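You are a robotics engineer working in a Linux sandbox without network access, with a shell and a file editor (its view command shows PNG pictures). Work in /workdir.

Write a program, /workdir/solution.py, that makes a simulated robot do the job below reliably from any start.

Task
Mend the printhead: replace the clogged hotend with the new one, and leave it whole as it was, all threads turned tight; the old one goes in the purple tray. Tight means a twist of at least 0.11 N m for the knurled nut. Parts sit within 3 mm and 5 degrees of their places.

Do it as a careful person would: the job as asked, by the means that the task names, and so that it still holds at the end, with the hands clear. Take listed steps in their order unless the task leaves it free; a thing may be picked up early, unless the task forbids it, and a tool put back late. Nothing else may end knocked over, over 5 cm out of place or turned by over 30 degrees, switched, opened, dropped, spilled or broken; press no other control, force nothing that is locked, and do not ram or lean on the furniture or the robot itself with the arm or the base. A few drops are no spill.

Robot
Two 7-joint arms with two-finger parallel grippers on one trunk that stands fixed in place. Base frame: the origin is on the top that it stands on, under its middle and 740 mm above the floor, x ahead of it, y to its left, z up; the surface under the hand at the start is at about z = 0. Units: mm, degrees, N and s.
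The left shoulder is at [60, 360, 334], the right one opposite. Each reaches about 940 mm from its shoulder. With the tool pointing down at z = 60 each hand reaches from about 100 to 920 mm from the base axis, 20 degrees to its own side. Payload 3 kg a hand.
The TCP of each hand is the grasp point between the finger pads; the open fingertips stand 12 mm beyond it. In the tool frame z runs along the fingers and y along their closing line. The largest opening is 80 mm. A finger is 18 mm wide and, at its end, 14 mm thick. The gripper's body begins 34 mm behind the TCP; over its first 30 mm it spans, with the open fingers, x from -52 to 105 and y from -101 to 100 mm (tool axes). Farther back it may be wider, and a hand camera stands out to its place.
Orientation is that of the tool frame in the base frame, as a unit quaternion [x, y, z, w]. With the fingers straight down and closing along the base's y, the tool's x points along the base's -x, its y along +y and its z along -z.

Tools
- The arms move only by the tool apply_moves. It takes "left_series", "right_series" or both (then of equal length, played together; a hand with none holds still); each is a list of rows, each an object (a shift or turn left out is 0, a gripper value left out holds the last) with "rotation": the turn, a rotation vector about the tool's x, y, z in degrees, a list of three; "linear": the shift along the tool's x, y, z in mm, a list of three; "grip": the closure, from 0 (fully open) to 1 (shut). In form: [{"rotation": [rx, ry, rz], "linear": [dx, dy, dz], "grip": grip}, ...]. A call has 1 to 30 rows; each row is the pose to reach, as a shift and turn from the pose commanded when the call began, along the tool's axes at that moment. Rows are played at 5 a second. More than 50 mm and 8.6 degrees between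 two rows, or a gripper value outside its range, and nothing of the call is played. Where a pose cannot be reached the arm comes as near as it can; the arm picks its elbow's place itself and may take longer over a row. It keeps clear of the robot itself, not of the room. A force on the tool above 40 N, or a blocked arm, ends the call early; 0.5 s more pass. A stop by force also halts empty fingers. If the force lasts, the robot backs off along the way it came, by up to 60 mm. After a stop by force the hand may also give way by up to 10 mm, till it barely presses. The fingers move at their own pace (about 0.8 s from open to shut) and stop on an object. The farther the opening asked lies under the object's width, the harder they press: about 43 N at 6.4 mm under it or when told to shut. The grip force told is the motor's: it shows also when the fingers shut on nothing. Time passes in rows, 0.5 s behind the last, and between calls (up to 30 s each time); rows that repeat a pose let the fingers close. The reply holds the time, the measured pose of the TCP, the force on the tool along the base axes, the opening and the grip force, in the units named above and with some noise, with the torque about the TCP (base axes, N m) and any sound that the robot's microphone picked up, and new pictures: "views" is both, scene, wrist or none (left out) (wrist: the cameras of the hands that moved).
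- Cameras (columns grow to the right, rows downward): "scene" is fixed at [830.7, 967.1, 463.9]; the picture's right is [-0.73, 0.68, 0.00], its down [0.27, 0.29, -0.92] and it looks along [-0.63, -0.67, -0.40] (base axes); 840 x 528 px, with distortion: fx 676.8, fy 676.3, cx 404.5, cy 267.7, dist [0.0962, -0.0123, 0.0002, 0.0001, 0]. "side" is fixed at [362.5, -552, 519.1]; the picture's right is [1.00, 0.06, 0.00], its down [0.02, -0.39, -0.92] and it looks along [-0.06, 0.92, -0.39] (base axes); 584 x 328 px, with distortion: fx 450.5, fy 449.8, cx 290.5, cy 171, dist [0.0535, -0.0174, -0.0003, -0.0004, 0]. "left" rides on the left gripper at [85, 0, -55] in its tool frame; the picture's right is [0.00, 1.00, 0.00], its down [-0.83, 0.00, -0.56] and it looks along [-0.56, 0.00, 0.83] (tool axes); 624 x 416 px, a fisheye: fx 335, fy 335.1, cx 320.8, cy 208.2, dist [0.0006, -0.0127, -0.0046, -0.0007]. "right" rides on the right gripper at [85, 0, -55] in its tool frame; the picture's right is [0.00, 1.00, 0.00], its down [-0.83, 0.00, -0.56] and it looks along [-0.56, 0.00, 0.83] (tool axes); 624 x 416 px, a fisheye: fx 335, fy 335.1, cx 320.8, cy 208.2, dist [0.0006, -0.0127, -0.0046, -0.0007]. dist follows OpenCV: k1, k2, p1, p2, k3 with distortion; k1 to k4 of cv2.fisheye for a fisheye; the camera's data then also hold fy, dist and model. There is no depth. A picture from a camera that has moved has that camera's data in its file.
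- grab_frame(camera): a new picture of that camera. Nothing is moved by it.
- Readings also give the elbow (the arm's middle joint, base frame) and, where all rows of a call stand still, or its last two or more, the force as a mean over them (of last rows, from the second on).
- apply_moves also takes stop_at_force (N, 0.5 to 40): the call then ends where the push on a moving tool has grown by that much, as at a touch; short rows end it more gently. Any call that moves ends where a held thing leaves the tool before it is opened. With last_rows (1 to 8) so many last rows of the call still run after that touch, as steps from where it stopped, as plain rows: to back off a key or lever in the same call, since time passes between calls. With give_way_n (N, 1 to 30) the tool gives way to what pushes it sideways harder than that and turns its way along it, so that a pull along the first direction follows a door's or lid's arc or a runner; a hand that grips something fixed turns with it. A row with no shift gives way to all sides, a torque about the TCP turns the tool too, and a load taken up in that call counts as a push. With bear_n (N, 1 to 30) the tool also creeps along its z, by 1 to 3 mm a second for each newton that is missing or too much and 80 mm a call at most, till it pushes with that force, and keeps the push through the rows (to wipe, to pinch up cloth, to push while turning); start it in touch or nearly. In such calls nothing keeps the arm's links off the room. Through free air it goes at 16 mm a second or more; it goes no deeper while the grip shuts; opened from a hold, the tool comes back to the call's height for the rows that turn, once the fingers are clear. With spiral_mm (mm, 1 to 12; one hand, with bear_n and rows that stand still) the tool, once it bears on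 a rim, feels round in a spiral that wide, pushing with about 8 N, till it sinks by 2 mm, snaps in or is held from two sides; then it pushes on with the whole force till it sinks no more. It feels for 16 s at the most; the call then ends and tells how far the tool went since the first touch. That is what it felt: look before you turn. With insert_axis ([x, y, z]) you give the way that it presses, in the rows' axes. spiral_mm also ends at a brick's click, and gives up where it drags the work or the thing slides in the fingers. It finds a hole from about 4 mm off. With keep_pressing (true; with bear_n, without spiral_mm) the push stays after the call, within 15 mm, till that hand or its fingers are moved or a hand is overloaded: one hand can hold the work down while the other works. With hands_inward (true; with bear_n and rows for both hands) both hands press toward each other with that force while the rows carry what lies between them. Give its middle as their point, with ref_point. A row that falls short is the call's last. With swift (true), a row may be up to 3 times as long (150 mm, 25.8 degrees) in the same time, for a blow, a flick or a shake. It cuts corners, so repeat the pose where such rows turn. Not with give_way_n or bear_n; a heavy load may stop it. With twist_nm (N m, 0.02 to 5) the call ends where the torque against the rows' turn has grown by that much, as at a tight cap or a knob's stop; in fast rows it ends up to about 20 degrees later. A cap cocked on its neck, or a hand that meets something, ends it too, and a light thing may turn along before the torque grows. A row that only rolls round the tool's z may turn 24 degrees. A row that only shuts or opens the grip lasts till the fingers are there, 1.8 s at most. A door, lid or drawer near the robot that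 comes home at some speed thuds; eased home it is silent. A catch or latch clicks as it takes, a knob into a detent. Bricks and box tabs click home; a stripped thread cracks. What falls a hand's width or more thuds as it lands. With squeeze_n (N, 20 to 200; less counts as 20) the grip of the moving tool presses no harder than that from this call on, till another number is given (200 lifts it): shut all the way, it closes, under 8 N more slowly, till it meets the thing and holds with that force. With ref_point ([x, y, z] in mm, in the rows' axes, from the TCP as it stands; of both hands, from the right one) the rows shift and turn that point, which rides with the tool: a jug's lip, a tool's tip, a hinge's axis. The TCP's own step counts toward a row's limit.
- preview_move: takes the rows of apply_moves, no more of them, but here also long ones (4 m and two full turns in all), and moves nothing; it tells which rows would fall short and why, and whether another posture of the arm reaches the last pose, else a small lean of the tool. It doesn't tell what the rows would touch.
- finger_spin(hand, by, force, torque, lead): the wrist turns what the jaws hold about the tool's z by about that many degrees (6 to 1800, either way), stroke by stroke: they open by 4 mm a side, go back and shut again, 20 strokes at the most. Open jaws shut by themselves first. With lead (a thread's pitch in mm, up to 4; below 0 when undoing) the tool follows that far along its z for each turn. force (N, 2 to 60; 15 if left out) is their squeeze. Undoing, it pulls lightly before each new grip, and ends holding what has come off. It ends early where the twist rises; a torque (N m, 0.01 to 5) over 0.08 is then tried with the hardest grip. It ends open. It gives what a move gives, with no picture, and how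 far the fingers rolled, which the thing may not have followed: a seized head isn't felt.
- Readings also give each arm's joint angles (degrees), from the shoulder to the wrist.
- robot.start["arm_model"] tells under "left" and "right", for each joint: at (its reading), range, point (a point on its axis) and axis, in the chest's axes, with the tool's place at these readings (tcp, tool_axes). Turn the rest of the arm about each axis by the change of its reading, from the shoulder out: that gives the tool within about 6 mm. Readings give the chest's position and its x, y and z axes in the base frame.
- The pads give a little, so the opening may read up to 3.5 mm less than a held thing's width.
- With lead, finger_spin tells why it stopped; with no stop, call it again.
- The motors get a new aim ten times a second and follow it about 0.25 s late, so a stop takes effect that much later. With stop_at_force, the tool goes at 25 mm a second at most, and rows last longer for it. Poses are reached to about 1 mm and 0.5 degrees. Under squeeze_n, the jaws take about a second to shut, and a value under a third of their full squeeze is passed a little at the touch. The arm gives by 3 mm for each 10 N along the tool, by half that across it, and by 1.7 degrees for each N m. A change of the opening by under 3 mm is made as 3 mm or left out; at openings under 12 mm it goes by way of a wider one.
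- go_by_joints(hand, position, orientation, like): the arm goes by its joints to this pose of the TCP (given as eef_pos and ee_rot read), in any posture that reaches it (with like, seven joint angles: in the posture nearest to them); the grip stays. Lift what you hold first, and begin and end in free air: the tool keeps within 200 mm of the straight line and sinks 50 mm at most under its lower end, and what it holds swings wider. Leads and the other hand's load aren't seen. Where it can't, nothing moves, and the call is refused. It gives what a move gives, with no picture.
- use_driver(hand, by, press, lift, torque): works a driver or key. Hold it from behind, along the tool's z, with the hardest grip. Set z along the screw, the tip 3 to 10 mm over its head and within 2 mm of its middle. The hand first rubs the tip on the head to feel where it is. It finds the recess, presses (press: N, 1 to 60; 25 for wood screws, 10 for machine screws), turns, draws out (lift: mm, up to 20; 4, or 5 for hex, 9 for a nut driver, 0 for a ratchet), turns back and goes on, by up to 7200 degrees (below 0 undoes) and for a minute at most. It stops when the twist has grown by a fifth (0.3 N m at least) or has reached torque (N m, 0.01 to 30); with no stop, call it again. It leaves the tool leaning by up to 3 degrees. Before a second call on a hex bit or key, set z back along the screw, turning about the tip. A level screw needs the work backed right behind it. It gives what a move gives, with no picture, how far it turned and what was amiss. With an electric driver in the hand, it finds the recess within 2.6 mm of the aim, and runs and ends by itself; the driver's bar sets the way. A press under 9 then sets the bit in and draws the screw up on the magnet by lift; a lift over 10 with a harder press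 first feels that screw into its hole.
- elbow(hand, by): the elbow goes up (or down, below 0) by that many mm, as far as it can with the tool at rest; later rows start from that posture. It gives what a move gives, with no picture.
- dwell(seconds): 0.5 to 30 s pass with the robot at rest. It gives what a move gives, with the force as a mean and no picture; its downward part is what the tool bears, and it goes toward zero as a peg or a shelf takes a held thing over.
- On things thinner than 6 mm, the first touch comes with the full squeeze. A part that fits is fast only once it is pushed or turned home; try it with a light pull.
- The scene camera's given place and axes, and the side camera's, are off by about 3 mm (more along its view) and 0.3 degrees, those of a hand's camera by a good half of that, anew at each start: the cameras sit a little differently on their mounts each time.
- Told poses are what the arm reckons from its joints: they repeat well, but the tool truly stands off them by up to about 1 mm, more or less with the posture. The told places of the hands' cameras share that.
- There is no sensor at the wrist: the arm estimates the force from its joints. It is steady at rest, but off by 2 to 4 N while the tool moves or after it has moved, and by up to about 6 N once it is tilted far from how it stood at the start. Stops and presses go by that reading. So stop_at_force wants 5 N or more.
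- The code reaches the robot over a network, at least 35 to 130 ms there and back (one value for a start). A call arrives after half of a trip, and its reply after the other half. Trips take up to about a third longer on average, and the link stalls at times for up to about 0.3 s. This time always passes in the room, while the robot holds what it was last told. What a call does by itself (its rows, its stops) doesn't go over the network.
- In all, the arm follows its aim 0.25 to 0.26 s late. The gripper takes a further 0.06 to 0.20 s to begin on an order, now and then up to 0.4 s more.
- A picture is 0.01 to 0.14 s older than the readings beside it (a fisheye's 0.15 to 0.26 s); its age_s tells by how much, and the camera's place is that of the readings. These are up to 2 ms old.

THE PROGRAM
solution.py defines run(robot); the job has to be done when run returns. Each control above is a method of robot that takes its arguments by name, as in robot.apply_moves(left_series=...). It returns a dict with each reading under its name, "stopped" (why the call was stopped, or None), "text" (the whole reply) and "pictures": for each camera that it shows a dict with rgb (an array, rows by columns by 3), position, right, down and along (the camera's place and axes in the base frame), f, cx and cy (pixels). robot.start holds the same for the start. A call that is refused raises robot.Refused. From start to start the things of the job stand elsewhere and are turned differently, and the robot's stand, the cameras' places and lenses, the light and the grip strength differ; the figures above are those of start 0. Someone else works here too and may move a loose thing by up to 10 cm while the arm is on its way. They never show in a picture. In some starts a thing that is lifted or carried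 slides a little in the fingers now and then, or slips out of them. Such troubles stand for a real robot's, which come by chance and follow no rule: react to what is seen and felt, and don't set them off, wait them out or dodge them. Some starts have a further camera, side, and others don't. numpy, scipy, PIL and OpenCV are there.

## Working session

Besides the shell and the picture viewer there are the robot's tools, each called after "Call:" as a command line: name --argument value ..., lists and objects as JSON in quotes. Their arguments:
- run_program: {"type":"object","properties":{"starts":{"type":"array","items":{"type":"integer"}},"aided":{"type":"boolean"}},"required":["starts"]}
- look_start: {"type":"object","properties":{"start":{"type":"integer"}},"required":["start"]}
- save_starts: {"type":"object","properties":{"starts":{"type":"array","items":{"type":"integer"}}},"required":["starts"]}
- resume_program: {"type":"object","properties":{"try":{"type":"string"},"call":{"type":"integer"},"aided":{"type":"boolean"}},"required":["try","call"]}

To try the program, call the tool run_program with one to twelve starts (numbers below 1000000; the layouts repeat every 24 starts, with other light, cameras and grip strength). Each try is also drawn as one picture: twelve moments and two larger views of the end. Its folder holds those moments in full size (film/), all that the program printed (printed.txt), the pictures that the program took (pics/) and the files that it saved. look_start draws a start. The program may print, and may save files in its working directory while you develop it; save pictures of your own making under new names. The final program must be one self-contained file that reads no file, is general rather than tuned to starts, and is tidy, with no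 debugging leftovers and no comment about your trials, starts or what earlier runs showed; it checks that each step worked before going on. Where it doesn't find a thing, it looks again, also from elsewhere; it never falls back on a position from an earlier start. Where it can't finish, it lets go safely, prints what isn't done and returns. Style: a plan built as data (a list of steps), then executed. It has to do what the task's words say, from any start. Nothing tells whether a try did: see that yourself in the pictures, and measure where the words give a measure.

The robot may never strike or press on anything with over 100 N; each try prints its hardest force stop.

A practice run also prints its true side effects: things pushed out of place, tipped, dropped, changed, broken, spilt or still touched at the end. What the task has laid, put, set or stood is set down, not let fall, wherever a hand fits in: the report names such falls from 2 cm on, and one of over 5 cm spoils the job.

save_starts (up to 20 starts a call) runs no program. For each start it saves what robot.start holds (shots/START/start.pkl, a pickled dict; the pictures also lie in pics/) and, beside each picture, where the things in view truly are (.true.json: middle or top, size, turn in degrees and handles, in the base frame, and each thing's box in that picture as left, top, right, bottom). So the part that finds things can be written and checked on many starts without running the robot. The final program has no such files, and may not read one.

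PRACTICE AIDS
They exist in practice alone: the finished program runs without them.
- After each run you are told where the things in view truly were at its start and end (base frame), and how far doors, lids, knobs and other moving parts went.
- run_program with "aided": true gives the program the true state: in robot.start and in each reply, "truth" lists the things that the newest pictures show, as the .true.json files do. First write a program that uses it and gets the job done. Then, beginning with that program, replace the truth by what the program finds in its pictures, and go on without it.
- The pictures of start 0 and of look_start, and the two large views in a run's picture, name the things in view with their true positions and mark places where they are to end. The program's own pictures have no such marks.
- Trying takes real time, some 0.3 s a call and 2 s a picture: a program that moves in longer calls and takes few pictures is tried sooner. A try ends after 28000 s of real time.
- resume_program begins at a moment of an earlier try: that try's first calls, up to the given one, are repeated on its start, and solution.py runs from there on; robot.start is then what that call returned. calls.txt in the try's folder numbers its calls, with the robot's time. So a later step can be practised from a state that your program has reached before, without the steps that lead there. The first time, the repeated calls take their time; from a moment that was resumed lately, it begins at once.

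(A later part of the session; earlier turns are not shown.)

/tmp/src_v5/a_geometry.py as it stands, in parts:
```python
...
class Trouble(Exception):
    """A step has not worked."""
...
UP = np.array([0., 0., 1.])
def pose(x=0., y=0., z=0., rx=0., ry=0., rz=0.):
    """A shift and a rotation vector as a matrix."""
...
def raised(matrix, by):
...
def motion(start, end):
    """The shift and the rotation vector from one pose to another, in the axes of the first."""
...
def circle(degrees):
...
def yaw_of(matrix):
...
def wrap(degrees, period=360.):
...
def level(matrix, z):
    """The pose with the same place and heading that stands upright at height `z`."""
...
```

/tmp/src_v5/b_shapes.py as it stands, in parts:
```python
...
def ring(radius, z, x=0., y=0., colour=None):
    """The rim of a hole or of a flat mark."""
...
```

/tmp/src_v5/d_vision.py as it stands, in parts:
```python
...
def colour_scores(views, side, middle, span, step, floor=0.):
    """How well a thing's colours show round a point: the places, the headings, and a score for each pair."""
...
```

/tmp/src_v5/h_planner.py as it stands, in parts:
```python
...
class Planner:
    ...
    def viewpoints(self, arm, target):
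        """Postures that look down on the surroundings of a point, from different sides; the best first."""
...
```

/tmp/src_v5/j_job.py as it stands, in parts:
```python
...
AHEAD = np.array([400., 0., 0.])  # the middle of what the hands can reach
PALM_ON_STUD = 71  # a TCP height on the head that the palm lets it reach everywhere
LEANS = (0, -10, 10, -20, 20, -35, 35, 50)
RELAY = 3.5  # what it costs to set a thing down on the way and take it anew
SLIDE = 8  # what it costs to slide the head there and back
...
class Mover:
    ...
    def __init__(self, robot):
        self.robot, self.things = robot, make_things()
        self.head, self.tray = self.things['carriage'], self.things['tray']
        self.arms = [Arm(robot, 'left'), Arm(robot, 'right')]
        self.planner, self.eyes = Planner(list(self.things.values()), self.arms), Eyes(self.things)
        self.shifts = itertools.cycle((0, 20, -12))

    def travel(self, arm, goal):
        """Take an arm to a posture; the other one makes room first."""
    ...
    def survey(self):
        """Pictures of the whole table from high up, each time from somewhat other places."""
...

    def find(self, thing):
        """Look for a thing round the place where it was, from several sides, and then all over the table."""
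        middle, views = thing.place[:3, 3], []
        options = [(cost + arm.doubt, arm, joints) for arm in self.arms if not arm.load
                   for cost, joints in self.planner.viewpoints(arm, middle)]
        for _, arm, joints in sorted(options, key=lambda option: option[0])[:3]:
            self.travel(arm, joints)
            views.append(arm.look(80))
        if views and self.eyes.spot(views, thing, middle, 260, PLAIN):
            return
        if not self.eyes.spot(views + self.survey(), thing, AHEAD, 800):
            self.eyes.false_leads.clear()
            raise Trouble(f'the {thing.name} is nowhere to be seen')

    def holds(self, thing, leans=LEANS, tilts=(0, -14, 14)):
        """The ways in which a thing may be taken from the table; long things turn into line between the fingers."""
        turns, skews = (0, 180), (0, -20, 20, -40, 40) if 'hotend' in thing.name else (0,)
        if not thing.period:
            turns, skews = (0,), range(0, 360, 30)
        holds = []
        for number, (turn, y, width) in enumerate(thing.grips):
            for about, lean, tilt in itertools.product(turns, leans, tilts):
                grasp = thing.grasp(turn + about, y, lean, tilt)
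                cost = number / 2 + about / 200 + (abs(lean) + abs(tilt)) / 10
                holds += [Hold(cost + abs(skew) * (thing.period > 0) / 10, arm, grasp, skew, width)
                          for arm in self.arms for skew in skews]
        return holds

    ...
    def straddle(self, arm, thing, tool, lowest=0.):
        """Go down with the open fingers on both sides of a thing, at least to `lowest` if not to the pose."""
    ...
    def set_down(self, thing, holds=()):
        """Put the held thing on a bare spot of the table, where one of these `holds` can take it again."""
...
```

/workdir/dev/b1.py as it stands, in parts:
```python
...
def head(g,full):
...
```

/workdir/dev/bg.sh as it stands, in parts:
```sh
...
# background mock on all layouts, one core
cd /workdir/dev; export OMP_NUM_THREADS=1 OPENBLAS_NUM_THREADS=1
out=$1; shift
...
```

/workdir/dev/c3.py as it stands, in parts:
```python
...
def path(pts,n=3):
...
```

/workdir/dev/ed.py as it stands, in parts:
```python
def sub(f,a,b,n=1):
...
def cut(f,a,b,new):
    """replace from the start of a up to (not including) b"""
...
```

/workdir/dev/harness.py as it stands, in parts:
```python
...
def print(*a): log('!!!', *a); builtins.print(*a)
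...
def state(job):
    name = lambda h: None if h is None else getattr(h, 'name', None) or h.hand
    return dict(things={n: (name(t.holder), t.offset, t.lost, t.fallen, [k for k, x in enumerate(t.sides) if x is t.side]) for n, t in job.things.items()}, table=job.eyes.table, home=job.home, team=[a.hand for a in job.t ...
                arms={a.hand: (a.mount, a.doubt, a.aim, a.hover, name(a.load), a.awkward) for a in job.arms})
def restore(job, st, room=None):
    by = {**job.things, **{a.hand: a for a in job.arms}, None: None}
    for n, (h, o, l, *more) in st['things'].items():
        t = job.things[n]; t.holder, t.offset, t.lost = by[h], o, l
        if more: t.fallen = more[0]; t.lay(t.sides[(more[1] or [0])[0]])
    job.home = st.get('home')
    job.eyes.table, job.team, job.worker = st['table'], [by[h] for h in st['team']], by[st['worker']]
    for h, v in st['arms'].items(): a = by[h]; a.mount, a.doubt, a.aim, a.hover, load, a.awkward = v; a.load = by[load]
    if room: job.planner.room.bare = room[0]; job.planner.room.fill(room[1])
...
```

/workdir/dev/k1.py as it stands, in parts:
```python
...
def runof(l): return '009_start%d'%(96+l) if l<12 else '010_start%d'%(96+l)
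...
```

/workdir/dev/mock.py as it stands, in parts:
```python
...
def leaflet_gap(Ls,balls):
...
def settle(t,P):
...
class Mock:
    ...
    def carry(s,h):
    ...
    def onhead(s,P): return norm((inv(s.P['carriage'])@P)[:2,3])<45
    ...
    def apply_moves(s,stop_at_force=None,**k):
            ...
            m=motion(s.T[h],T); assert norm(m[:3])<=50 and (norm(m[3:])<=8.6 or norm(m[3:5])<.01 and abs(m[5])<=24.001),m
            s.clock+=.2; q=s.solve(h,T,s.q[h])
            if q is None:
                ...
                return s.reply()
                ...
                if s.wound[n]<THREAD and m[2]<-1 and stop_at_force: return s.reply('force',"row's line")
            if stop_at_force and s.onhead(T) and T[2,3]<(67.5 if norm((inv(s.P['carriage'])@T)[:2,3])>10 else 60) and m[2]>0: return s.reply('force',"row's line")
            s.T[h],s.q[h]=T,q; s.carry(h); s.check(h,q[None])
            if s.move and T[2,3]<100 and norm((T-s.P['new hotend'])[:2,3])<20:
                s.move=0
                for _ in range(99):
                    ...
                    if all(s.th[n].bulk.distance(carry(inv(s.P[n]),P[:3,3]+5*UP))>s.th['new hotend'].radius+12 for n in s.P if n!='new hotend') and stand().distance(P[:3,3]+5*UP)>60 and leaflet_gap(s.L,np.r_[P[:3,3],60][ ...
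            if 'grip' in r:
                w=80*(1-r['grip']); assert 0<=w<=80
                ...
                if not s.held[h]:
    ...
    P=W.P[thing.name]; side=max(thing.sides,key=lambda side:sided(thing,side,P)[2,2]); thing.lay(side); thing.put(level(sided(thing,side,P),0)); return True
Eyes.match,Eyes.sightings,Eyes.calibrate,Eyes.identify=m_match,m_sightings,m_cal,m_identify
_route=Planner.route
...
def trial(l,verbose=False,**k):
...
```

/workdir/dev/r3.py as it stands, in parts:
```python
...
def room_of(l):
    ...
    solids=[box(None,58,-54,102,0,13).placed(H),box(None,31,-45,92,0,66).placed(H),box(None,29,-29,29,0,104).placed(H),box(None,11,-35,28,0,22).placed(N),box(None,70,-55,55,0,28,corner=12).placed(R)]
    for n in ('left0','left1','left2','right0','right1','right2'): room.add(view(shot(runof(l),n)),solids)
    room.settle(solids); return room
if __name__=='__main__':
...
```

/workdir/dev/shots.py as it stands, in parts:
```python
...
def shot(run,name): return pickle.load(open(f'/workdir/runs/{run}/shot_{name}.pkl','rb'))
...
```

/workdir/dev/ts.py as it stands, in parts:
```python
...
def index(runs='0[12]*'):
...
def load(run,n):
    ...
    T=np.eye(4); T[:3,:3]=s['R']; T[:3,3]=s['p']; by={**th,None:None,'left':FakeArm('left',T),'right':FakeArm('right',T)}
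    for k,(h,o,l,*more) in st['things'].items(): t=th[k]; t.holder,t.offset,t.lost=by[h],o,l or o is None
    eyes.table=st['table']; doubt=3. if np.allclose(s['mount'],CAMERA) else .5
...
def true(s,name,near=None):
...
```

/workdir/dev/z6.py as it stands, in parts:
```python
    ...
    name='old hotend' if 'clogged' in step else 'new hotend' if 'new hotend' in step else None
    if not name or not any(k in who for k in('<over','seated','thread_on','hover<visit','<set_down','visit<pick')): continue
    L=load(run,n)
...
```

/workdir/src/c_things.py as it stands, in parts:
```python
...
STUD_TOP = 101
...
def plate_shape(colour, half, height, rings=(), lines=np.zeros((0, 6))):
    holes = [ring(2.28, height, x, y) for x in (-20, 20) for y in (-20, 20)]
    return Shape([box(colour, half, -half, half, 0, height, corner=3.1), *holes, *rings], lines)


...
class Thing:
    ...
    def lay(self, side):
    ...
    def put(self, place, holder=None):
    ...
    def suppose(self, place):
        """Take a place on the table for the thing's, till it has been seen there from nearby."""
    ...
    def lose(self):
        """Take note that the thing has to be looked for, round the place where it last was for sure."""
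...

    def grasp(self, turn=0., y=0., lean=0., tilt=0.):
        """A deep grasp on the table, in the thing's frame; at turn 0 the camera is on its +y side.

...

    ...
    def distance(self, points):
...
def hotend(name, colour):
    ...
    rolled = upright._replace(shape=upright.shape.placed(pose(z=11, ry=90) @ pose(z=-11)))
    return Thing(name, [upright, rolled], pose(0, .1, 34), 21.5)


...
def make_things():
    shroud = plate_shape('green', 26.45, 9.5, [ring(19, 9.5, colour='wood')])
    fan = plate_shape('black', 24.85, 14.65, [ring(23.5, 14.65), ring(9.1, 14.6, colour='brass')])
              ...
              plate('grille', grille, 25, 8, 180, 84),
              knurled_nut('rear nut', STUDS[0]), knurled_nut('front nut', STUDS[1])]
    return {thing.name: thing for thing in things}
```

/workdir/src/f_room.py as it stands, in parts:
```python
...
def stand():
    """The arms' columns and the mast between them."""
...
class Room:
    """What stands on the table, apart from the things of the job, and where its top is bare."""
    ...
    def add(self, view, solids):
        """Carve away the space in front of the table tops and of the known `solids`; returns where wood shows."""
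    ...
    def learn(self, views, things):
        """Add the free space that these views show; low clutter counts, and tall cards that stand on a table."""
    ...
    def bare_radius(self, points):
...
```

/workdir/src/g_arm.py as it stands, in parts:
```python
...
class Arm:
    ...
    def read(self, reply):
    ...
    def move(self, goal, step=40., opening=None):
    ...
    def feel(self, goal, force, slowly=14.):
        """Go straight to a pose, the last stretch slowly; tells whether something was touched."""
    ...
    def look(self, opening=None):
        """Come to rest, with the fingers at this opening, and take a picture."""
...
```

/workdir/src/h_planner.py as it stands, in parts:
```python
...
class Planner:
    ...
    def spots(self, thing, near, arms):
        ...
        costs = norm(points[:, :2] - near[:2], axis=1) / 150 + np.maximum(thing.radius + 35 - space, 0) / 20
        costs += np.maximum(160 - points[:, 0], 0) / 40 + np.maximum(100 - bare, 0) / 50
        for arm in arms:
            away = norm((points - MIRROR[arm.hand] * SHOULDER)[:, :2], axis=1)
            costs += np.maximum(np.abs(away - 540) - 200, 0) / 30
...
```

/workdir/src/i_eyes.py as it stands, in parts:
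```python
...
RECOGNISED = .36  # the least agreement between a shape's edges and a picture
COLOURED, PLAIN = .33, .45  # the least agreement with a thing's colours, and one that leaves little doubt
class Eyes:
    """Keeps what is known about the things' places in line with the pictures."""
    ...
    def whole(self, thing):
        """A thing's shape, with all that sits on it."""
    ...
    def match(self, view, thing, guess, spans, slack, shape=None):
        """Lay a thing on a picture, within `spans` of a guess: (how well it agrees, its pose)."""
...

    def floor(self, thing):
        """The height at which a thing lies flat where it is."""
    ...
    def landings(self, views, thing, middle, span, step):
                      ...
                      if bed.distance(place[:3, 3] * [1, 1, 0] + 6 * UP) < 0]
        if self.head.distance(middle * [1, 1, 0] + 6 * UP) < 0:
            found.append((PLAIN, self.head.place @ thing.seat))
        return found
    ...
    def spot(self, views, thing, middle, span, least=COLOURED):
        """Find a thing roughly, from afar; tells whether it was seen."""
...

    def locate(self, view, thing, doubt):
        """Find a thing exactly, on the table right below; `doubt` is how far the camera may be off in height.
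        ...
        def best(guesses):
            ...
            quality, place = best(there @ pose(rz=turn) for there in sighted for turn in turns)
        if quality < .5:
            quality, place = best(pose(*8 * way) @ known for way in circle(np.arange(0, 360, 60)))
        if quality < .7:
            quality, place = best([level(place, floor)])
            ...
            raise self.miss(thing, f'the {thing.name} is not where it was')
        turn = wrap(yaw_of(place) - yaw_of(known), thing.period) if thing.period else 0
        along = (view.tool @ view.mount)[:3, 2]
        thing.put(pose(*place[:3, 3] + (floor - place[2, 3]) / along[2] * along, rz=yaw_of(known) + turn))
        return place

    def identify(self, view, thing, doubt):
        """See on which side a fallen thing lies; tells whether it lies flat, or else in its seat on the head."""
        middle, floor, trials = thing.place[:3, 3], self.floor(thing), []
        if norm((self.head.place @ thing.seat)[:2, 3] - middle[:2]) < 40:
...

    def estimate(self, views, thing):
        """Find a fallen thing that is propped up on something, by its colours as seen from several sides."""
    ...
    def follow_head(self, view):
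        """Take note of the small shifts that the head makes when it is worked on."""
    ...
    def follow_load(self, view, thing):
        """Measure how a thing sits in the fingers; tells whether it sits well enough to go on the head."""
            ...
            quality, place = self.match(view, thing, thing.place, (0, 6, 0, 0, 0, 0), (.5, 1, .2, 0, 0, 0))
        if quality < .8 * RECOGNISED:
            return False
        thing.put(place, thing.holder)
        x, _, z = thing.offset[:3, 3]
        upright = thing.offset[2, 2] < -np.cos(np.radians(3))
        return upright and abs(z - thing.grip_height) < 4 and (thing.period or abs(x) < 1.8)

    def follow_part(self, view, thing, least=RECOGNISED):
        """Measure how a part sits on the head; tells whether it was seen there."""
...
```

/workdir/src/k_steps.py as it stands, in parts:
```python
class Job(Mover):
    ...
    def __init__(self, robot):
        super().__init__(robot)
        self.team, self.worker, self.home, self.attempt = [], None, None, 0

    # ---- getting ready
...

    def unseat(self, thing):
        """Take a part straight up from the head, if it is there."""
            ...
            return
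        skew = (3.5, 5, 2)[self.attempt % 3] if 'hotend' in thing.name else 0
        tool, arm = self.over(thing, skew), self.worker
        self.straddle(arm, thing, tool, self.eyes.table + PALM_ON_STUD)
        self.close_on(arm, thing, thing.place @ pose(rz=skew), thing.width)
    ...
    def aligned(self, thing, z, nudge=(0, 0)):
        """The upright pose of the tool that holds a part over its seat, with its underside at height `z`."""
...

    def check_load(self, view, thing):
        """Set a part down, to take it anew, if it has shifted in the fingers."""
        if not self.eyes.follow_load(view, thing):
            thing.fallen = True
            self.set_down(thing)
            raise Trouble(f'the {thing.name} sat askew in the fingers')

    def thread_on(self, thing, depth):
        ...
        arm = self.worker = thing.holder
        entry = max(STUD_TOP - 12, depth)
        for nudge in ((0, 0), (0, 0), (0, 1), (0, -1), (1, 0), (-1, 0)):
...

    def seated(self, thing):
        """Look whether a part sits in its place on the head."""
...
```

```bash
cd /workdir/dev; cat > /tmp/fix2.py <<'EOF'
import sys; sys.path.insert(0,'/workdir/dev')
from ed import *
cut('j_job.py',"    def find(self, thing):","    def holds(",'''    def views_of(self, point):
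        """Pictures of a point's surroundings, from up to three sides."""
        views = []
        options = [(cost + arm.doubt, arm, joints) for arm in self.arms if not arm.load
                   for cost, joints in self.planner.viewpoints(arm, point)]
        for _, arm, joints in sorted(options, key=lambda option: option[0])[:3]:
            self.travel(arm, joints)
            views.append(arm.look(80))
        return views

    def find(self, thing):
        """Look for a thing round the place where it was, and then ever farther afield."""
        middle = thing.place[:3, 3]
        views = self.views_of(middle)
        if not (views and self.eyes.spot(views, thing, middle, 260, PLAIN)):
            views += self.survey()
            region = (AHEAD, 800) if thing.origin is None else (middle, 350 + 60 * self.attempt)
            if not self.eyes.spot(views, thing, *region):
                self.eyes.false_leads.clear()
                raise Trouble(f'the {thing.name} is nowhere to be seen')
        if norm(thing.place[:2, 3] - middle[:2]) > 120:
            views += self.views_of(thing.place[:3, 3])
        self.planner.room.learn(views, self.things.values())

''')
sub('j_job.py',"        self.shifts = itertools.cycle((0, 20, -12))\n","        self.shifts, self.attempt = itertools.cycle((0, 20, -12)), 0\n")
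sub('k_steps.py',"        self.team, self.worker, self.home, self.attempt = [], None, None, 0\n","        self.team, self.worker, self.home = [], None, None\n")
sub('h_planner.py',"""        costs += np.maximum(160 - points[:, 0], 0) / 40 + np.maximum(100 - bare, 0) / 50
""","""        costs += np.maximum(160 - points[:, 0], 0) / 40 + np.maximum(100 - bare, 0) / 50
        costs += np.maximum(150 - self.room.distance(points + 200 * UP), 0) / 60
""")
# eyes
sub('i_eyes.py',"""    def floor(self, thing):""",'''    def on_head(self, point):
        return self.head.distance(point * [1, 1, 0] + 6 * UP) < 0

    def floor(self, thing):''')
sub('i_eyes.py',"        if self.head.distance(middle * [1, 1, 0] + 6 * UP) < 0:\n","        if self.on_head(middle):\n")
sub('i_eyes.py',"""    def locate(self, view, thing, doubt):""",'''    def guesses(self, view, thing, middle, floor):
        """For each heading at which a thing's colours show well near a point, its likeliest pose."""
        side = thing.side._replace(shape=self.whole(thing))
        places, yaws, scores = colour_scores([view], side, middle, 36, 2, floor - self.table)
        return [pose(*places.reshape(-1, 3)[layer.argmax(), :2], floor, rz=yaw)
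                for yaw, layer in zip(yaws, scores) if layer.max() > max(.6 * scores.max(), .6 * COLOURED)]

    def locate(self, view, thing, doubt):''')
sub('i_eyes.py',"""        if quality < .5:
            quality, place = best(pose(*8 * way) @ known for way in circle(np.arange(0, 360, 60)))
""","""            if quality < .5 and sighted:
                quality, place = best(self.guesses(view, thing, sighted[0][:3, 3], floor))
        if quality < .5:
            quality, place = best(pose(*8 * way) @ known for way in circle(np.arange(0, 360, 60)))
""")
sub('i_eyes.py',"""        turn = wrap(yaw_of(place) - yaw_of(known), thing.period) if thing.period else 0
        along = (view.tool @ view.mount)[:3, 2]
        thing.put(pose(*place[:3, 3] + (floor - place[2, 3]) / along[2] * along, rz=yaw_of(known) + turn))
""","""        along = (view.tool @ view.mount)[:3, 2]
        thing.put(pose(*place[:3, 3] + (floor - place[2, 3]) / along[2] * along, rz=thing.heading(place)))
""")
sub('c_things.py',"""    def grasp(self, turn=0.""",'''    def heading(self, place):
        """Of the headings in which the thing looks as at this pose, the one nearest to what it last had."""
        last = yaw_of(self.place if self.sure or self.origin is None else self.origin)
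        return last + (wrap(yaw_of(place) - last, self.period) if self.period else 0)

    def grasp(self, turn=0.''')
cut('i_eyes.py',"        middle, floor, trials = thing.place[:3, 3], self.floor(thing), []","    def estimate(",'''        middle, floor, trials = thing.place[:3, 3], self.floor(thing), [(0, None, thing.side)]
        if self.on_head(middle):
            thing.lay(thing.upright)
            return self.follow_part(view, thing, 1.3 * RECOGNISED)
        for side in thing.sides:
            thing.lay(side)
            trials += [(*self.match(view, thing, guess, (6, 6, 0, 0, 0, 6), (2, 2, doubt, 0, 0, 2)), side)
                       for guess in self.guesses(view, thing, middle, floor)]
        quality, place, side = max(trials, key=lambda trial: trial[0] * (1.15 if trial[2] is thing.upright else 1))
        thing.lay(side)
        if quality > 1.2 * RECOGNISED:
            thing.put(pose(*place[:2, 3], floor, rz=thing.heading(place)))
        return quality > 1.2 * RECOGNISED

''')
sub('i_eyes.py',"""        if quality < .8 * RECOGNISED:
            return False
        thing.put(place, thing.holder)
""","""        if quality < .8 * RECOGNISED:
            thing.fallen = True
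            return False
        _, along, sunk, tipped, _, _ = motion(thing.place, place)
        if 'hotend' in thing.name and abs(sunk) < 2 and abs(tipped) < 3:
            place = self.match(view, thing, thing.place @ pose(y=along), (0, 3, 0, 0, 0, 0), (.5, 2, 0, 0, 0, 1))[1]
        thing.put(place, thing.holder)
""")
sub('k_steps.py',"""            thing.fallen = True
            self.set_down(thing)
            raise Trouble(f'the {thing.name} sat askew""","""            self.set_down(thing)
            raise Trouble(f'the {thing.name} sat askew""")
cut('k_steps.py',"        entry = max(STUD_TOP - 12, depth)","    def seated(",'''        for nudge in NUDGES:
            arm.move(self.aligned(thing, STUD_TOP + 10), 10)
            view = arm.look()
            self.check_load(view, thing)
            self.eyes.follow_head(view)
            arm.move(self.aligned(thing, STUD_TOP + 3, nudge), 4)
            if all(self.sinks(thing, z, nudge) for z in (STUD_TOP - 12, depth) if z >= depth):
                return
        raise Trouble(f'the {thing.name} does not go down on the head')

''')
sub('k_steps.py',"""    def check_load(self, view, thing):""",'''    def sinks(self, thing, z, nudge):
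        """Lower the held part over its seat; tells whether it got down to a height, or as far as the palm lets it."""
        arm, goal = thing.holder, self.aligned(thing, z, nudge)
        arm.feel(goal, 12)
        return arm.aim[2, 3] < max(goal[2, 3] + 2.5, self.palm_limit(thing))

    def check_load(self, view, thing):''')
sub('k_steps.py',"""    def unseat(self, thing):""",'''    def palm_limit(self, thing):
        """The TCP height below which the palm may meet a stud, as it does over the parts that are off the middle."""
        return self.eyes.table + PALM_ON_STUD * (abs(thing.seat[1, 3]) > 10)

    def unseat(self, thing):''')
sub('k_steps.py',"""        skew = (3.5, 5, 2)[self.attempt % 3] if 'hotend' in thing.name else 0
""","""        thing.offset, skew = thing.seat, (3.5, 5, 2)[self.attempt % 3] if 'hotend' in thing.name else 0
""")
sub('k_steps.py',"self.straddle(arm, thing, tool, self.eyes.table + PALM_ON_STUD)","self.straddle(arm, thing, tool, self.palm_limit(thing))")
sub('j_job.py',"""PALM_ON_STUD = 71  # a TCP height on the head that the palm lets it reach everywhere
""","""PALM_ON_STUD = 71  # a TCP height on the head that the palm lets it reach everywhere
NUDGES = ((0, 0), (0, 0), (0, 1.2), (0, -1.2), (1, 0), (-1, 0), (0, 2.4), (0, -2.4))  # for a part that does not go down
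""")
sub('j_job.py',"        self.planner.room.learn(views, self.things.values())","        self.planner.room.learn(views, self.things.values())")
EOF
python3 /tmp/fix2.py
python3 - <<'EOF'
import re
p='/workdir/dev/r3.py'; s=open(p).read()
s=s.replace("""    for n in ('left0','left1','left2','right0','right1','right2'): room.add(view(shot(runof(l),n)),solids)
    room.settle(solids); return room""","""    th=make_things(); [th[n].put(P) for n,P in zip(('carriage','new hotend','tray'),(H,N,R))]
    room.learn([view(shot(runof(l),n)) for n in ('left0','left1','left2','right0','right1','right2')],th.values()); return room""")
open(p,'w').write(s)
p='/workdir/dev/harness.py'; s=open(p).read()
s=s.replace("[k for k, x in enumerate(t.sides) if x is t.side]) for n, t in job.things.items()}","[k for k, x in enumerate(t.sides) if x is t.side], t.sure, t.origin) for n, t in job.things.items()}")
s=s.replace("        if more: t.fallen = more[0]; t.lay(t.sides[(more[1] or [0])[0]])\n","        if more: t.fallen = more[0]; t.lay(t.sides[(more[1] or [0])[0]])\n        t.sure, t.origin = more[2:4] if len(more) > 2 else (True, None)\n")
open(p,'w').write(s)
p='/workdir/dev/ts.py'; s=open(p).read()
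s=s.replace("t.holder,t.offset,t.lost=by[h],o,l or o is None","t.holder,t.offset,t.lost=by[h],o,l or o is None; t.sure=not t.lost")
open(p,'w').write(s)
p='/workdir/dev/mock.py'; s=open(p).read()
a=s.index("            if s.move and T[2,3]<100"); b=s.index("            if 'grip' in r:")
s=s[:a]+"""            for mv in [n for n in s.P if s.move and not s.held[h] and n not in('carriage','tray') and not s.onhead(s.P[n]) and T[2,3]<75 and norm((T-s.P[n])[:2,3])<30 and m[2]>0 and s.w[h]>s.th[n].width+11 and (s.move>1 or 'hotend' in n)][:1]:
                s.move=0
                for _ in range(99):
                    P=pose(*circle(s.rng.uniform(0,360))*s.rng.uniform(50,100))@s.P[mv]@pose(rz=s.rng.uniform(-30,30))
                    if all(s.th[n].bulk.distance(carry(inv(s.P[n]),P[:3,3]+5*UP))>s.th[mv].radius+12 for n in s.P if n!=mv) and stand().distance(P[:3,3]+5*UP)>60 and leaflet_gap(s.L,np.r_[P[:3,3],60][None])>0 and s.job.planner.room.bare_radius(P[None,:3,3])>20: s.P[mv]=P; break
"""+s[b:]
s=s.replace("Eyes.match,Eyes.sightings,","_learn=Room.learn\nRoom.learn=lambda self,views,things: None if any(v.picture.get('fake') for v in views) else _learn(self,views,things)\nEyes.match,Eyes.sightings,")
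s=s.replace("(67.5 if norm((inv(s.P['carriage'])@T)[:2,3])>10 else 60)","(67.5 if norm((inv(s.P['carriage'])@T)[:2,3])>10 else 50)")
open(p,'w').write(s)
EOF
cat > aa1.py <<'EOF'
"""hotend in hand / seated: errors against the truth"""
from ts import *
for run,n,who,step in index():
    if 'new hotend' not in step or not any(k in who for k in('seated','thread_on')): continue
    L=load(run,n)
    if not L: continue
    s,v,th,eyes,doubt=L; t=th['new hotend']; tr=true(s,'new hotend')
    if not tr or t.lost or 'hover' in who: continue
    if 'seated' in who:
        eyes.follow_head(v); ok=eyes.follow_part(v,t); print(run,n,'seated',ok,motion(t.seat,t.offset),'true z %.1f'%tr[0][2,3])
    elif t.holder:
        before=t.place; ok=eyes.follow_load(v,t); print(run,n,'held',ok,'moved',motion(before,t.place),'vs true',motion(tr[0],t.place)[[0,1,2,5]],'tilt',tr[1])
EOF
python3 aa1.py
```

```text
017_start145 30 held 360 moved [-0.1  -0.6  -0.   -0.   -0.    0.08] vs true [-0.14  0.14  0.1   0.05] tilt 0
017_start145 31 seated True [ 0.03  0.2   0.55 -0.23 -0.    0.51] true z 34.0
017_start148 29 held 360 moved [-0.3  -0.31  0.   -0.   -0.   -0.06] vs true [-0.32 -0.41  0.07 -0.67] tilt 0
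017_start148 30 seated True [ 0.22 -0.32 -0.06 -0.31  0.    0.29] true z 34.0
017_start149 30 held 360 moved [-0.53 -0.37  0.   -0.   -0.    0.21] vs true [-0.25 -0.56  1.03 -0.02] tilt 1
017_start149 31 seated True [-0.08 -0.46  0.75  0.17  0.   -0.97] true z 34.0
023_start240 40 held 360 moved [-0.17  0.14  0.    0.    0.   -0.35] vs true [-0.27 -0.8  -0.36 -0.48] tilt 0
023_start240 41 seated True [ 0.11 -0.12  6.56  0.4   0.    0.29] true z 33.0
023_start240 44 held False moved [-0.07  3.35 -5.59  6.56 -0.05  1.13] vs true [-0.25  1.6   4.48 -0.02] tilt 6
023_start242 33 held 360 moved [ 0.28 -0.21  0.    0.    0.   -0.15] vs true [ 0.7  -0.59 -0.32  0.7 ] tilt 0
023_start242 34 seated True [-0.   -0.5  -0.1  -0.68 -0.    0.08] true z 34.0
023_start259 36 held 360 moved [-0.1  -0.26  0.   -0.    0.   -0.1 ] vs true [ 0.15 -0.09  0.02 -0.5 ] tilt 0
023_start259 37 seated True [-0.   -0.52  0.98 -0.31  0.    0.51] true z 34.0
```

```bash
cd /workdir/dev; cat > aa2.py <<'EOF'
from ts import *
for run,n,who,step in index():
    new='new hotend' in step
    if not(new and any(k in who for k in('seated','thread_on')) or 'clogged' in step and '<over' in who): continue
    L=load(run,n)
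    if not L: continue
    name='new hotend' if new else 'old hotend'
    s,v,th,eyes,doubt=L; t=th[name]; tr=true(s,name); H=true(s,'carriage')
    if not tr or not H or t.lost or 'hover' in who or not t.holder: continue
    eyes.follow_head(v); hd=motion(H[0],th['carriage'].place)
    if 'thread' in who:
        eyes.follow_load(v,t); d=motion(tr[0],t.place); print(run,n,'held  rel err',(d-hd)[[0,1,5]],'head err',hd[[0,1,5]])
    else:
        q,p=eyes.match(v,t,th['carriage'].place@t.seat,(1.5,4,0,0,0,0),(1,2,0,0,0,2)); q2,p2=eyes.match(v,t,th['carriage'].place@raised(t.seat,3),(1.5,4,6,0,0,0),(1,2,1.5,2,0,2))
        print(run,n,name,'true in head',motion(H[0],tr[0])[[0,1,2,5]],'tilt',tr[1],'flat fit q %.2f'%q,motion(th['carriage'].place,p)[[0,1,5]],'free q %.2f'%q2,motion(th['carriage'].place,p2)[:4])
EOF
python3 aa2.py; python3 shots.py 023_start240 3 2.2 180,60,460,300 40 41 42
```

```text
017_start145 25 old hotend true in head [-0.56  0.58 34.    0.  ] tilt 0 flat fit q 0.69 [ 0.    0.36 -0.07] free q 0.74 [ 0.06 -0.25 34.03 -1.32]
017_start145 30 held  rel err [ 0.46 -0.89  0.03] head err [-0.6   1.03  0.02]
017_start145 31 new hotend true in head [-0.56  0.58 34.    0.  ] tilt 0 flat fit q 0.64 [0.05 0.06 0.43] free q 0.66 [ 0.03  0.3  34.55 -0.23]
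017_start148 25 old hotend true in head [-0.67  0.68 34.   -0.  ] tilt 0 flat fit q 0.73 [0.14 0.38 0.02] free q 0.73 [ 0.13  0.29 34.32 -0.57]
017_start148 29 held  rel err [ 0.33 -0.77  0.01] head err [-0.65  0.36 -0.68]
017_start148 30 new hotend true in head [-0.26  0.67 34.    1.  ] tilt 0 flat fit q 0.70 [ 0.21 -0.07  0.29] free q 0.71 [ 0.22 -0.22 33.94 -0.31]
017_start149 25 old hotend true in head [-0.84  0.31 34.   -1.  ] tilt 0 flat fit q 0.48 [-0.24  0.03 -0.24] free q 0.50 [-0.25  0.7  33.28  0.7 ]
017_start149 30 held  rel err [ 0.16 -0.58  0.62] head err [-0.41  0.03 -0.65]
017_start149 31 new hotend true in head [-0.84  0.31 34.   -1.  ] tilt 0 flat fit q 0.71 [-0.09  0.07 -0.93] free q 0.74 [-0.08 -0.36 34.75  0.17]
020_start168 25 old hotend true in head [ 0.02 -0.36 34.   -0.  ] tilt 0 flat fit q 0.36 [ 0.09 -0.18 -0.44] free q 0.36 [ 0.16 -2.03 37.1  -0.32]
020_start187 25 old hotend true in head [-0.2   0.21 34.    0.  ] tilt 0 flat fit q 0.52 [ 0.02  0.76 -0.4 ] free q 0.59 [-0.09  1.39 35.67 -0.4 ]
020_start364 25 old hotend true in head [-0.26 -0.68 34.   -0.  ] tilt 0 flat fit q 0.64 [-0.04  0.21 -0.16] free q 0.70 [-0.06 -0.11 34.26 -1.2 ]
020_start388 25 old hotend true in head [-0.26 -0.68 34.   -0.  ] tilt 0 flat fit q 0.75 [ 0.03  0.27 -0.21] free q 0.72 [ 0.06  0.35 34.43 -0.35]
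023_start240 27 old hotend true in head [-0.44 -0.01 34.   -0.  ] tilt 0 flat fit q 0.59 [-0.3  -0.06 -0.19] free q 0.63 [-0.2   0.67 35.44 -0.13]
023_start240 40 held  rel err [-0.24 -0.48 -0.24] head err [-0.03 -0.33 -0.24]
023_start240 41 new hotend true in head [-0.15  0.93 33.    1.  ] tilt 8 flat fit q 0.45 [0.1  0.25 0.44] free q 0.46 [ 0.11 -0.02 40.56  0.4 ]
023_start240 44 held  rel err [0.05 1.88 0.17] head err [-0.31 -0.28 -0.19]
023_start242 27 old hotend true in head [-0.24  1.08 34.    0.  ] tilt 0 flat fit q 0.75 [-0.07  0.21 -0.21] free q 0.75 [-0.12 -0.08 34.05 -0.88]
023_start242 33 held  rel err [-0.79 -0.33  0.07] head err [ 1.49 -0.26  0.63]
023_start242 34 new hotend true in head [ 0.93 -0.79 34.    1.  ] tilt 0 flat fit q 0.71 [ 0.04 -0.16 -0.35] free q 0.76 [-0.   -0.4  33.9  -0.68]
023_start243 27 old hotend true in head [ 0.43  0.3  34.   -0.  ] tilt 0 flat fit q 0.36 [0.16 0.09 0.3 ] free q 0.49 [ 0.02  1.68 32.09  1.19]
023_start259 27 old hotend true in head [ 0.27  0.21 34.   -0.  ] tilt 0 flat fit q 0.50 [ 0.14  0.39 -0.25] free q 0.54 [ 0.4  -1.36 36.27 -0.89]
023_start259 36 held  rel err [ 0.07 -0.6  -0.14] head err [ 0.08  0.51 -0.35]
023_start259 37 new hotend true in head [ 0.27  0.21 34.   -0.  ] tilt 0 flat fit q 0.65 [-0.    0.34 -0.  ] free q 0.70 [-0.   -0.42 34.98 -0.31]
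```

View /tmp/m.png

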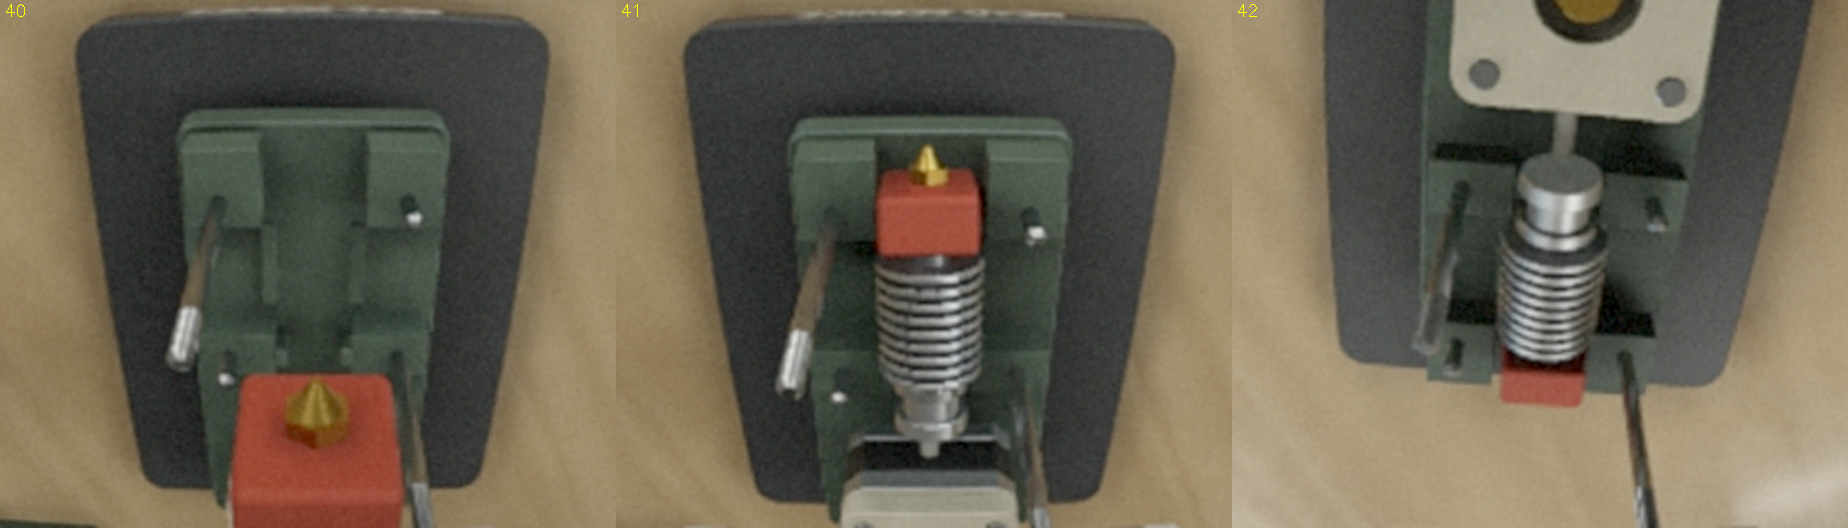

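```bash
cd /workdir/dev; python3 - <<'EOF'
from ed import *
sub('c_things.py',"pose(0, .1, 34)","pose(0, -.3, 34)")
sub('i_eyes.py',"return upright and abs(z - thing.grip_height) < 4 and (thing.period or abs(x) < 1.8)","return upright and abs(z - thing.grip_height) < 4 and (thing.period > 0 or abs(x) < 1.8)")
EOF
cat > aa3.py <<'EOF'
"""locate / identify with perturbed priors on table shots"""
from ts import *
from collections import defaultdict
part=int(sys.argv[1]); rng=np.random.default_rng(part)
KEY={'front nut':'front nut','rear nut':'rear nut','grille':'grille','the fan':'fan','shroud':'shroud','duct':'duct','clamp':'clamp','clogged':'old hotend','new hotend':'new hotend'}
R=defaultdict(list)
for run,n,who,step in [r for r in index('02[03]*')+index('017*') if 'hover<visit' in r[2] or 'look<set_down' in r[2]][part::2]:
    name=next((v for k,v in KEY.items() if k in step),None); L=name and load(run,n)
    if not L: continue
    s,v,th,eyes,doubt=L; t=th[name]
    if t.lost or t.holder: continue
    tr=true(s,name,t.place)
    if not tr or tr[1]>2 or norm((tr[0]-t.place)[:2,3])>6: continue
    P=t.place; T=tr[0]; t0=time.time()
    t.put(pose(*rng.uniform(-1,1,2)*20)@P@pose(rz=rng.uniform(-35,35)))
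    try: eyes.locate(v,t,doubt); e=norm((t.place-T)[:2,3]),abs(wrap(yaw_of(t.place)-yaw_of(P),t.period or 1e-6))
    except Trouble: e=99,99
    t1=time.time(); t.lay(t.upright); t.put(P); t.lose(); t.suppose(pose(*rng.uniform(-1,1,2)*10)@P@pose(rz=rng.uniform(-180,180)))
    ok=eyes.identify(v,t,doubt); e2=norm((t.place-T)[:2,3]),abs(wrap(yaw_of(t.place)-yaw_of(P))); side=[k for k,x in enumerate(t.sides) if x is t.side][0]
    good1=e[0]<2.5 and e[1]<3; good2=ok and e2[0]<2.5 and e2[1]<3 and (side==0 or 'hot' in name)
    R[name].append((good1,good2,t1-t0,time.time()-t1))
    if not(good1 and good2): print(run,n,name,'doubt',doubt,'locate',np.round(e,1),'identify',ok,np.round(e2,1),'side',side)
for k,r in R.items(): print(k,len(r),np.sum(r,0)[:2],'max s',np.max(r,0)[2:])
EOF
export OMP_NUM_THREADS=1 OPENBLAS_NUM_THREADS=1; (timeout 560 python3 aa3.py 0 > /tmp/a.txt 2>&1 &  timeout 560 python3 aa3.py 1 > /tmp/b.txt 2>&1; wait); cat /tmp/a.txt /tmp/b.txt
```

```text
020_start187 20 shroud doubt 0.5 locate [1.  0.1] identify True [1.1 0.1] side 2
020_start364 22 duct doubt 0.5 locate [ 10. 180.] identify True [0.2 0. ] side 0
020_start388 20 shroud doubt 0.5 locate [1.  0.2] identify True [0.8 0.1] side 2
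023_start240 18 grille doubt 0.5 locate [0.6 0.1] identify True [0.8 0.1] side 2
023_start240 22 shroud doubt 0.5 locate [0.4 0.2] identify True [0.2 0.2] side 2
023_start240 37 new hotend doubt 3.0 locate [0.8 6.9] identify True [0.6 6.9] side 0
023_start242 30 new hotend doubt 0.5 locate [0.2 6. ] identify True [0.6 6. ] side 0
023_start259 14 front nut doubt 0.5 locate [0.3 0. ] identify True [ 3.3 84.7] side 1
023_start259 29 old hotend doubt 3.0 locate [  2.7 179.6] identify False [  0.5 104.3] side 0
023_start259 33 new hotend doubt 3.0 locate [4.3 0. ] identify True [1.4 0.1] side 0
023_start259 47 shroud doubt 3.0 locate [6.2 0.6] identify True [2.8 0.6] side 2
017_start148 22 duct doubt 0.5 locate [99 99] identify False [ 7. 39.] side 0
front nut 9 [9. 8.] max s [0.33 2.88]
grille 9 [9. 8.] max s [3.52 9.11]
shroud 9 [8. 5.] max s [2.79 6.42]
clamp 8 [8. 8.] max s [2.18 6.3 ]
rear nut 4 [4. 4.] max s [0.24 2.8 ]
fan 4 [4. 4.] max s [1.38 6.27]
duct 5 [3. 4.] max s [ 3.83 10.06]
old hotend 2 [1. 1.] max s [19.48  6.49]
new hotend 6 [3. 4.] max s [8.95 4.77]
020_start168 22 duct doubt 0.5 locate [99 99] identify False [ 7.4 34.9] side 2
023_start242 41 shroud doubt 0.5 locate [1. 0.] identify True [0.6 0. ] side 2
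023_start243 24 duct doubt 0.5 locate [  9.4 179.9] identify True [0.4 0.1] side 0
023_start259 32 new hotend doubt 3.0 locate [ 4.1 11.1] identify True [ 1.9 11.1] side 0
023_start259 34 new hotend doubt 3.0 locate [3.9 0.1] identify True [3.2 0.9] side 0
017_start148 20 shroud doubt 0.5 locate [0.2 0. ] identify True [0.4 0.1] side 2
017_start149 22 duct doubt 0.5 locate [  9.3 179.9] identify True [0.6 0.2] side 0
rear nut 9 [9. 9.] max s [0.53 2.85]
fan 9 [9. 9.] max s [1.61 6.8 ]
duct 8 [5. 7.] max s [3.95 9.62]
old hotend 4 [4. 4.] max s [3.49 6.03]
front nut 4 [4. 4.] max s [0.26 2.64]
grille 4 [4. 4.] max s [3.81 8.49]
shroud 5 [5. 3.] max s [1.68 6.45]
clamp 5 [5. 5.] max s [0.74 6.1 ]
new hotend 4 [2. 2.] max s [9.2  3.03]
```

```bash
cd /workdir/dev; python3 shots.py 023_start259 4 1.3 140,20,500,330 017_start148:22 020_start168:22 023_start259:29 023_start259:14
```

```text
(no output)
```

View /tmp/m.png

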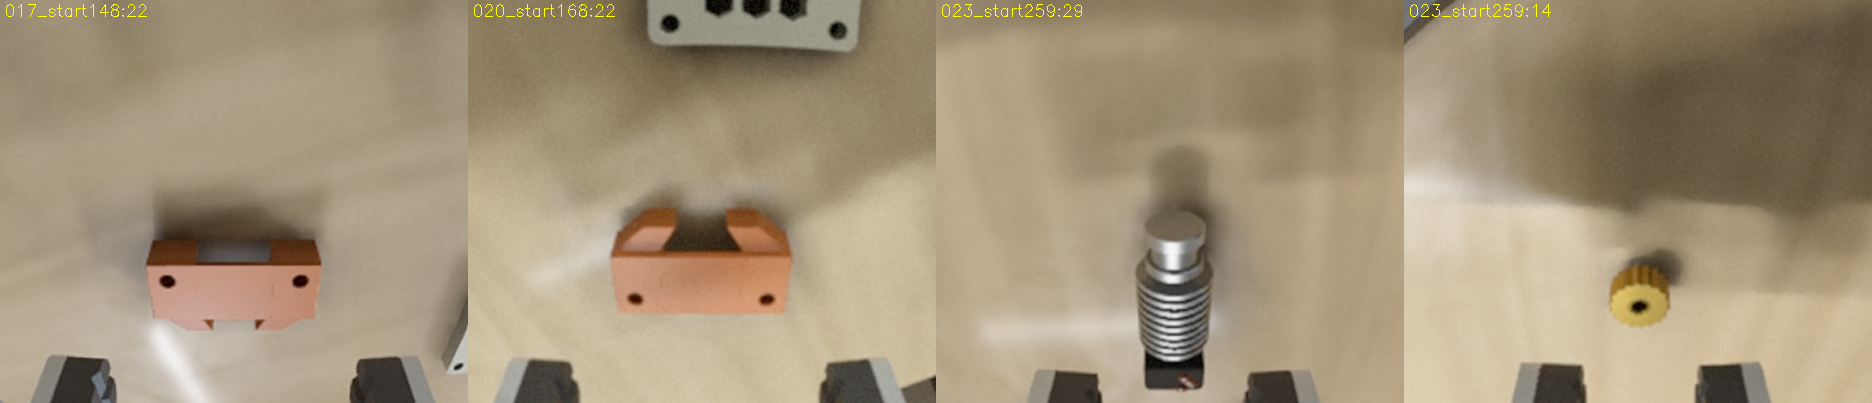

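```bash
cd /workdir/dev; python3 - <<'EOF'
from ed import *
sub('c_things.py',"""    holes = [ring(2.28, height, x, y) for x in (-20, 20) for y in (-20, 20)]
""","""    holes = [ring(2.28, z, x, y) for x in (-20, 20) for y in (-20, 20) for z in (0, height)]
""")
sub('c_things.py',"[ring(19, 9.5, colour='wood')]","[ring(19, 9.5, colour='wood'), ring(19, 0)]")
sub('i_eyes.py',"""            if quality < .5 and sighted:
""","""            if sighted and (quality < .5 or norm(motion(known, place)) > 8):
""")
sub('i_eyes.py',"""                       for guess in self.guesses(view, thing, middle, floor)]""","""                       for guess in [level(thing.place, floor), *self.guesses(view, thing, middle, floor)]]""")
sub('i_eyes.py',"self.floor(thing), [(0, None, thing.side)]","self.floor(thing), []")
s=open('aa3.py').read()
s=s.replace("    ok=eyes.identify(v,t,doubt);","    Q={}; m0=eyes.match\n    def m(view,thing,*a):\n        r=m0(view,thing,*a); k=[k for k,x in enumerate(t.sides) if x is t.side][0]; Q[k]=max(Q.get(k,0),r[0]); return r\n    eyes.match=m; ok=eyes.identify(v,t,doubt); QQ[name].append((Q[0],max(q for k,q in Q.items() if k)/Q[0]));")
s=s.replace("R=defaultdict(list)","R=defaultdict(list); QQ=defaultdict(list)").replace("np.max(r,0)[2:])","np.max(r,0)[2:],'q0',np.sort(np.array(QQ[k])[:,0])[:3],'ratio',np.sort(np.array(QQ[k])[:,1])[-3:])")
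s=s.replace("pose(*rng.uniform(-1,1,2)*10)@P@pose(rz=rng.uniform(-180,180))","pose(*rng.uniform(-1,1,2)*5)@P@pose(rz=rng.uniform(-12,12))").replace("P=t.place; T=tr[0];","P=t.place if 'hot' not in name else level(tr[0],t.place[2,3]); T=tr[0];")
open('aa3.py','w').write(s)
EOF
export OMP_NUM_THREADS=1 OPENBLAS_NUM_THREADS=1; (timeout 560 python3 aa3.py 0 > /tmp/a.txt 2>&1 &  timeout 560 python3 aa3.py 1 > /tmp/b.txt 2>&1; wait); cat /tmp/a.txt /tmp/b.txt
```

```text
023_start240 22 shroud doubt 0.5 locate [0.4 0.2] identify True [0.2 0.2] side 2
023_start240 29 old hotend doubt 3.0 locate [1.2 0.4] identify False [ 5.5 10.4] side 0
023_start259 22 shroud doubt 0.5 locate [0.5 0. ] identify True [0.6 0. ] side 2
023_start259 29 old hotend doubt 3.0 locate [  2.7 179.8] identify True [2.8 0. ] side 0
023_start259 33 new hotend doubt 3.0 locate [4.  0.7] identify True [3.1 0.3] side 0
023_start259 47 shroud doubt 3.0 locate [6.2 0.6] identify True [1.6 0.6] side 2
017_start148 22 duct doubt 0.5 locate [99 99] identify True [0.3 0. ] side 0
front nut 9 [9. 9.] max s [0.37 2.53] q0 [0.56 0.62 0.65] ratio [0.82 0.96 1.11]
grille 9 [9. 9.] max s [3.25 8.92] q0 [0.91 0.93 0.94] ratio [0.96 0.97 1.  ]
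shroud 9 [8. 6.] max s [3.72 6.78] q0 [0.31 0.37 0.58] ratio [1.5  1.57 1.68]
clamp 8 [8. 8.] max s [1.96 5.55] q0 [0.91 0.92 0.94] ratio [0.69 0.71 0.73]
rear nut 4 [4. 4.] max s [0.28 2.43] q0 [0.62 0.75 0.77] ratio [0.59 0.72 0.88]
fan 4 [4. 4.] max s [1.49 6.71] q0 [0.83 0.88 0.88] ratio [0.58 0.86 1.  ]
duct 5 [4. 5.] max s [3.49 8.84] q0 [0.8  0.86 0.88] ratio [0.52 0.57 0.58]
old hotend 2 [1. 0.] max s [17.82  5.78] q0 [0.41 0.56] ratio [0.88 0.94]
new hotend 6 [5. 5.] max s [5.49 4.81] q0 [0.55 0.61 0.63] ratio [0.71 0.77 0.8 ]
020_start168 22 duct doubt 0.5 locate [99 99] identify True [0.1 0.3] side 0
023_start259 32 new hotend doubt 3.0 locate [4.1 1. ] identify True [1.8 0.9] side 0
023_start259 34 new hotend doubt 3.0 locate [3.9 0.1] identify True [2.3 0.6] side 0
017_start148 20 shroud doubt 0.5 locate [0.2 0. ] identify True [0.4 0. ] side 2
rear nut 9 [9. 9.] max s [0.37 2.57] q0 [0.56 0.67 0.67] ratio [0.82 0.96 0.96]
fan 9 [9. 9.] max s [1.51 6.84] q0 [0.81 0.85 0.89] ratio [0.99 1.01 1.01]
duct 8 [7. 8.] max s [3.5  9.34] q0 [0.77 0.77 0.78] ratio [0.59 0.62 0.64]
old hotend 4 [4. 4.] max s [3.05 5.2 ] q0 [0.59 0.62 0.62] ratio [0.75 0.77 0.81]
front nut 4 [4. 4.] max s [0.29 2.61] q0 [0.67 0.73 0.81] ratio [0.64 0.7  0.74]
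grille 4 [4. 4.] max s [2.94 9.38] q0 [0.95 0.97 0.99] ratio [0.97 0.98 0.99]
shroud 5 [5. 4.] max s [1.48 6.37] q0 [0.32 0.44 0.86] ratio [0.99 1.03 2.48]
clamp 5 [5. 5.] max s [1.98 4.98] q0 [0.91 0.93 0.94] ratio [0.65 0.69 0.73]
new hotend 4 [2. 4.] max s [7.52 2.54] q0 [0.55 0.57 0.63] ratio [0.62 0.69 0.8 ]
```

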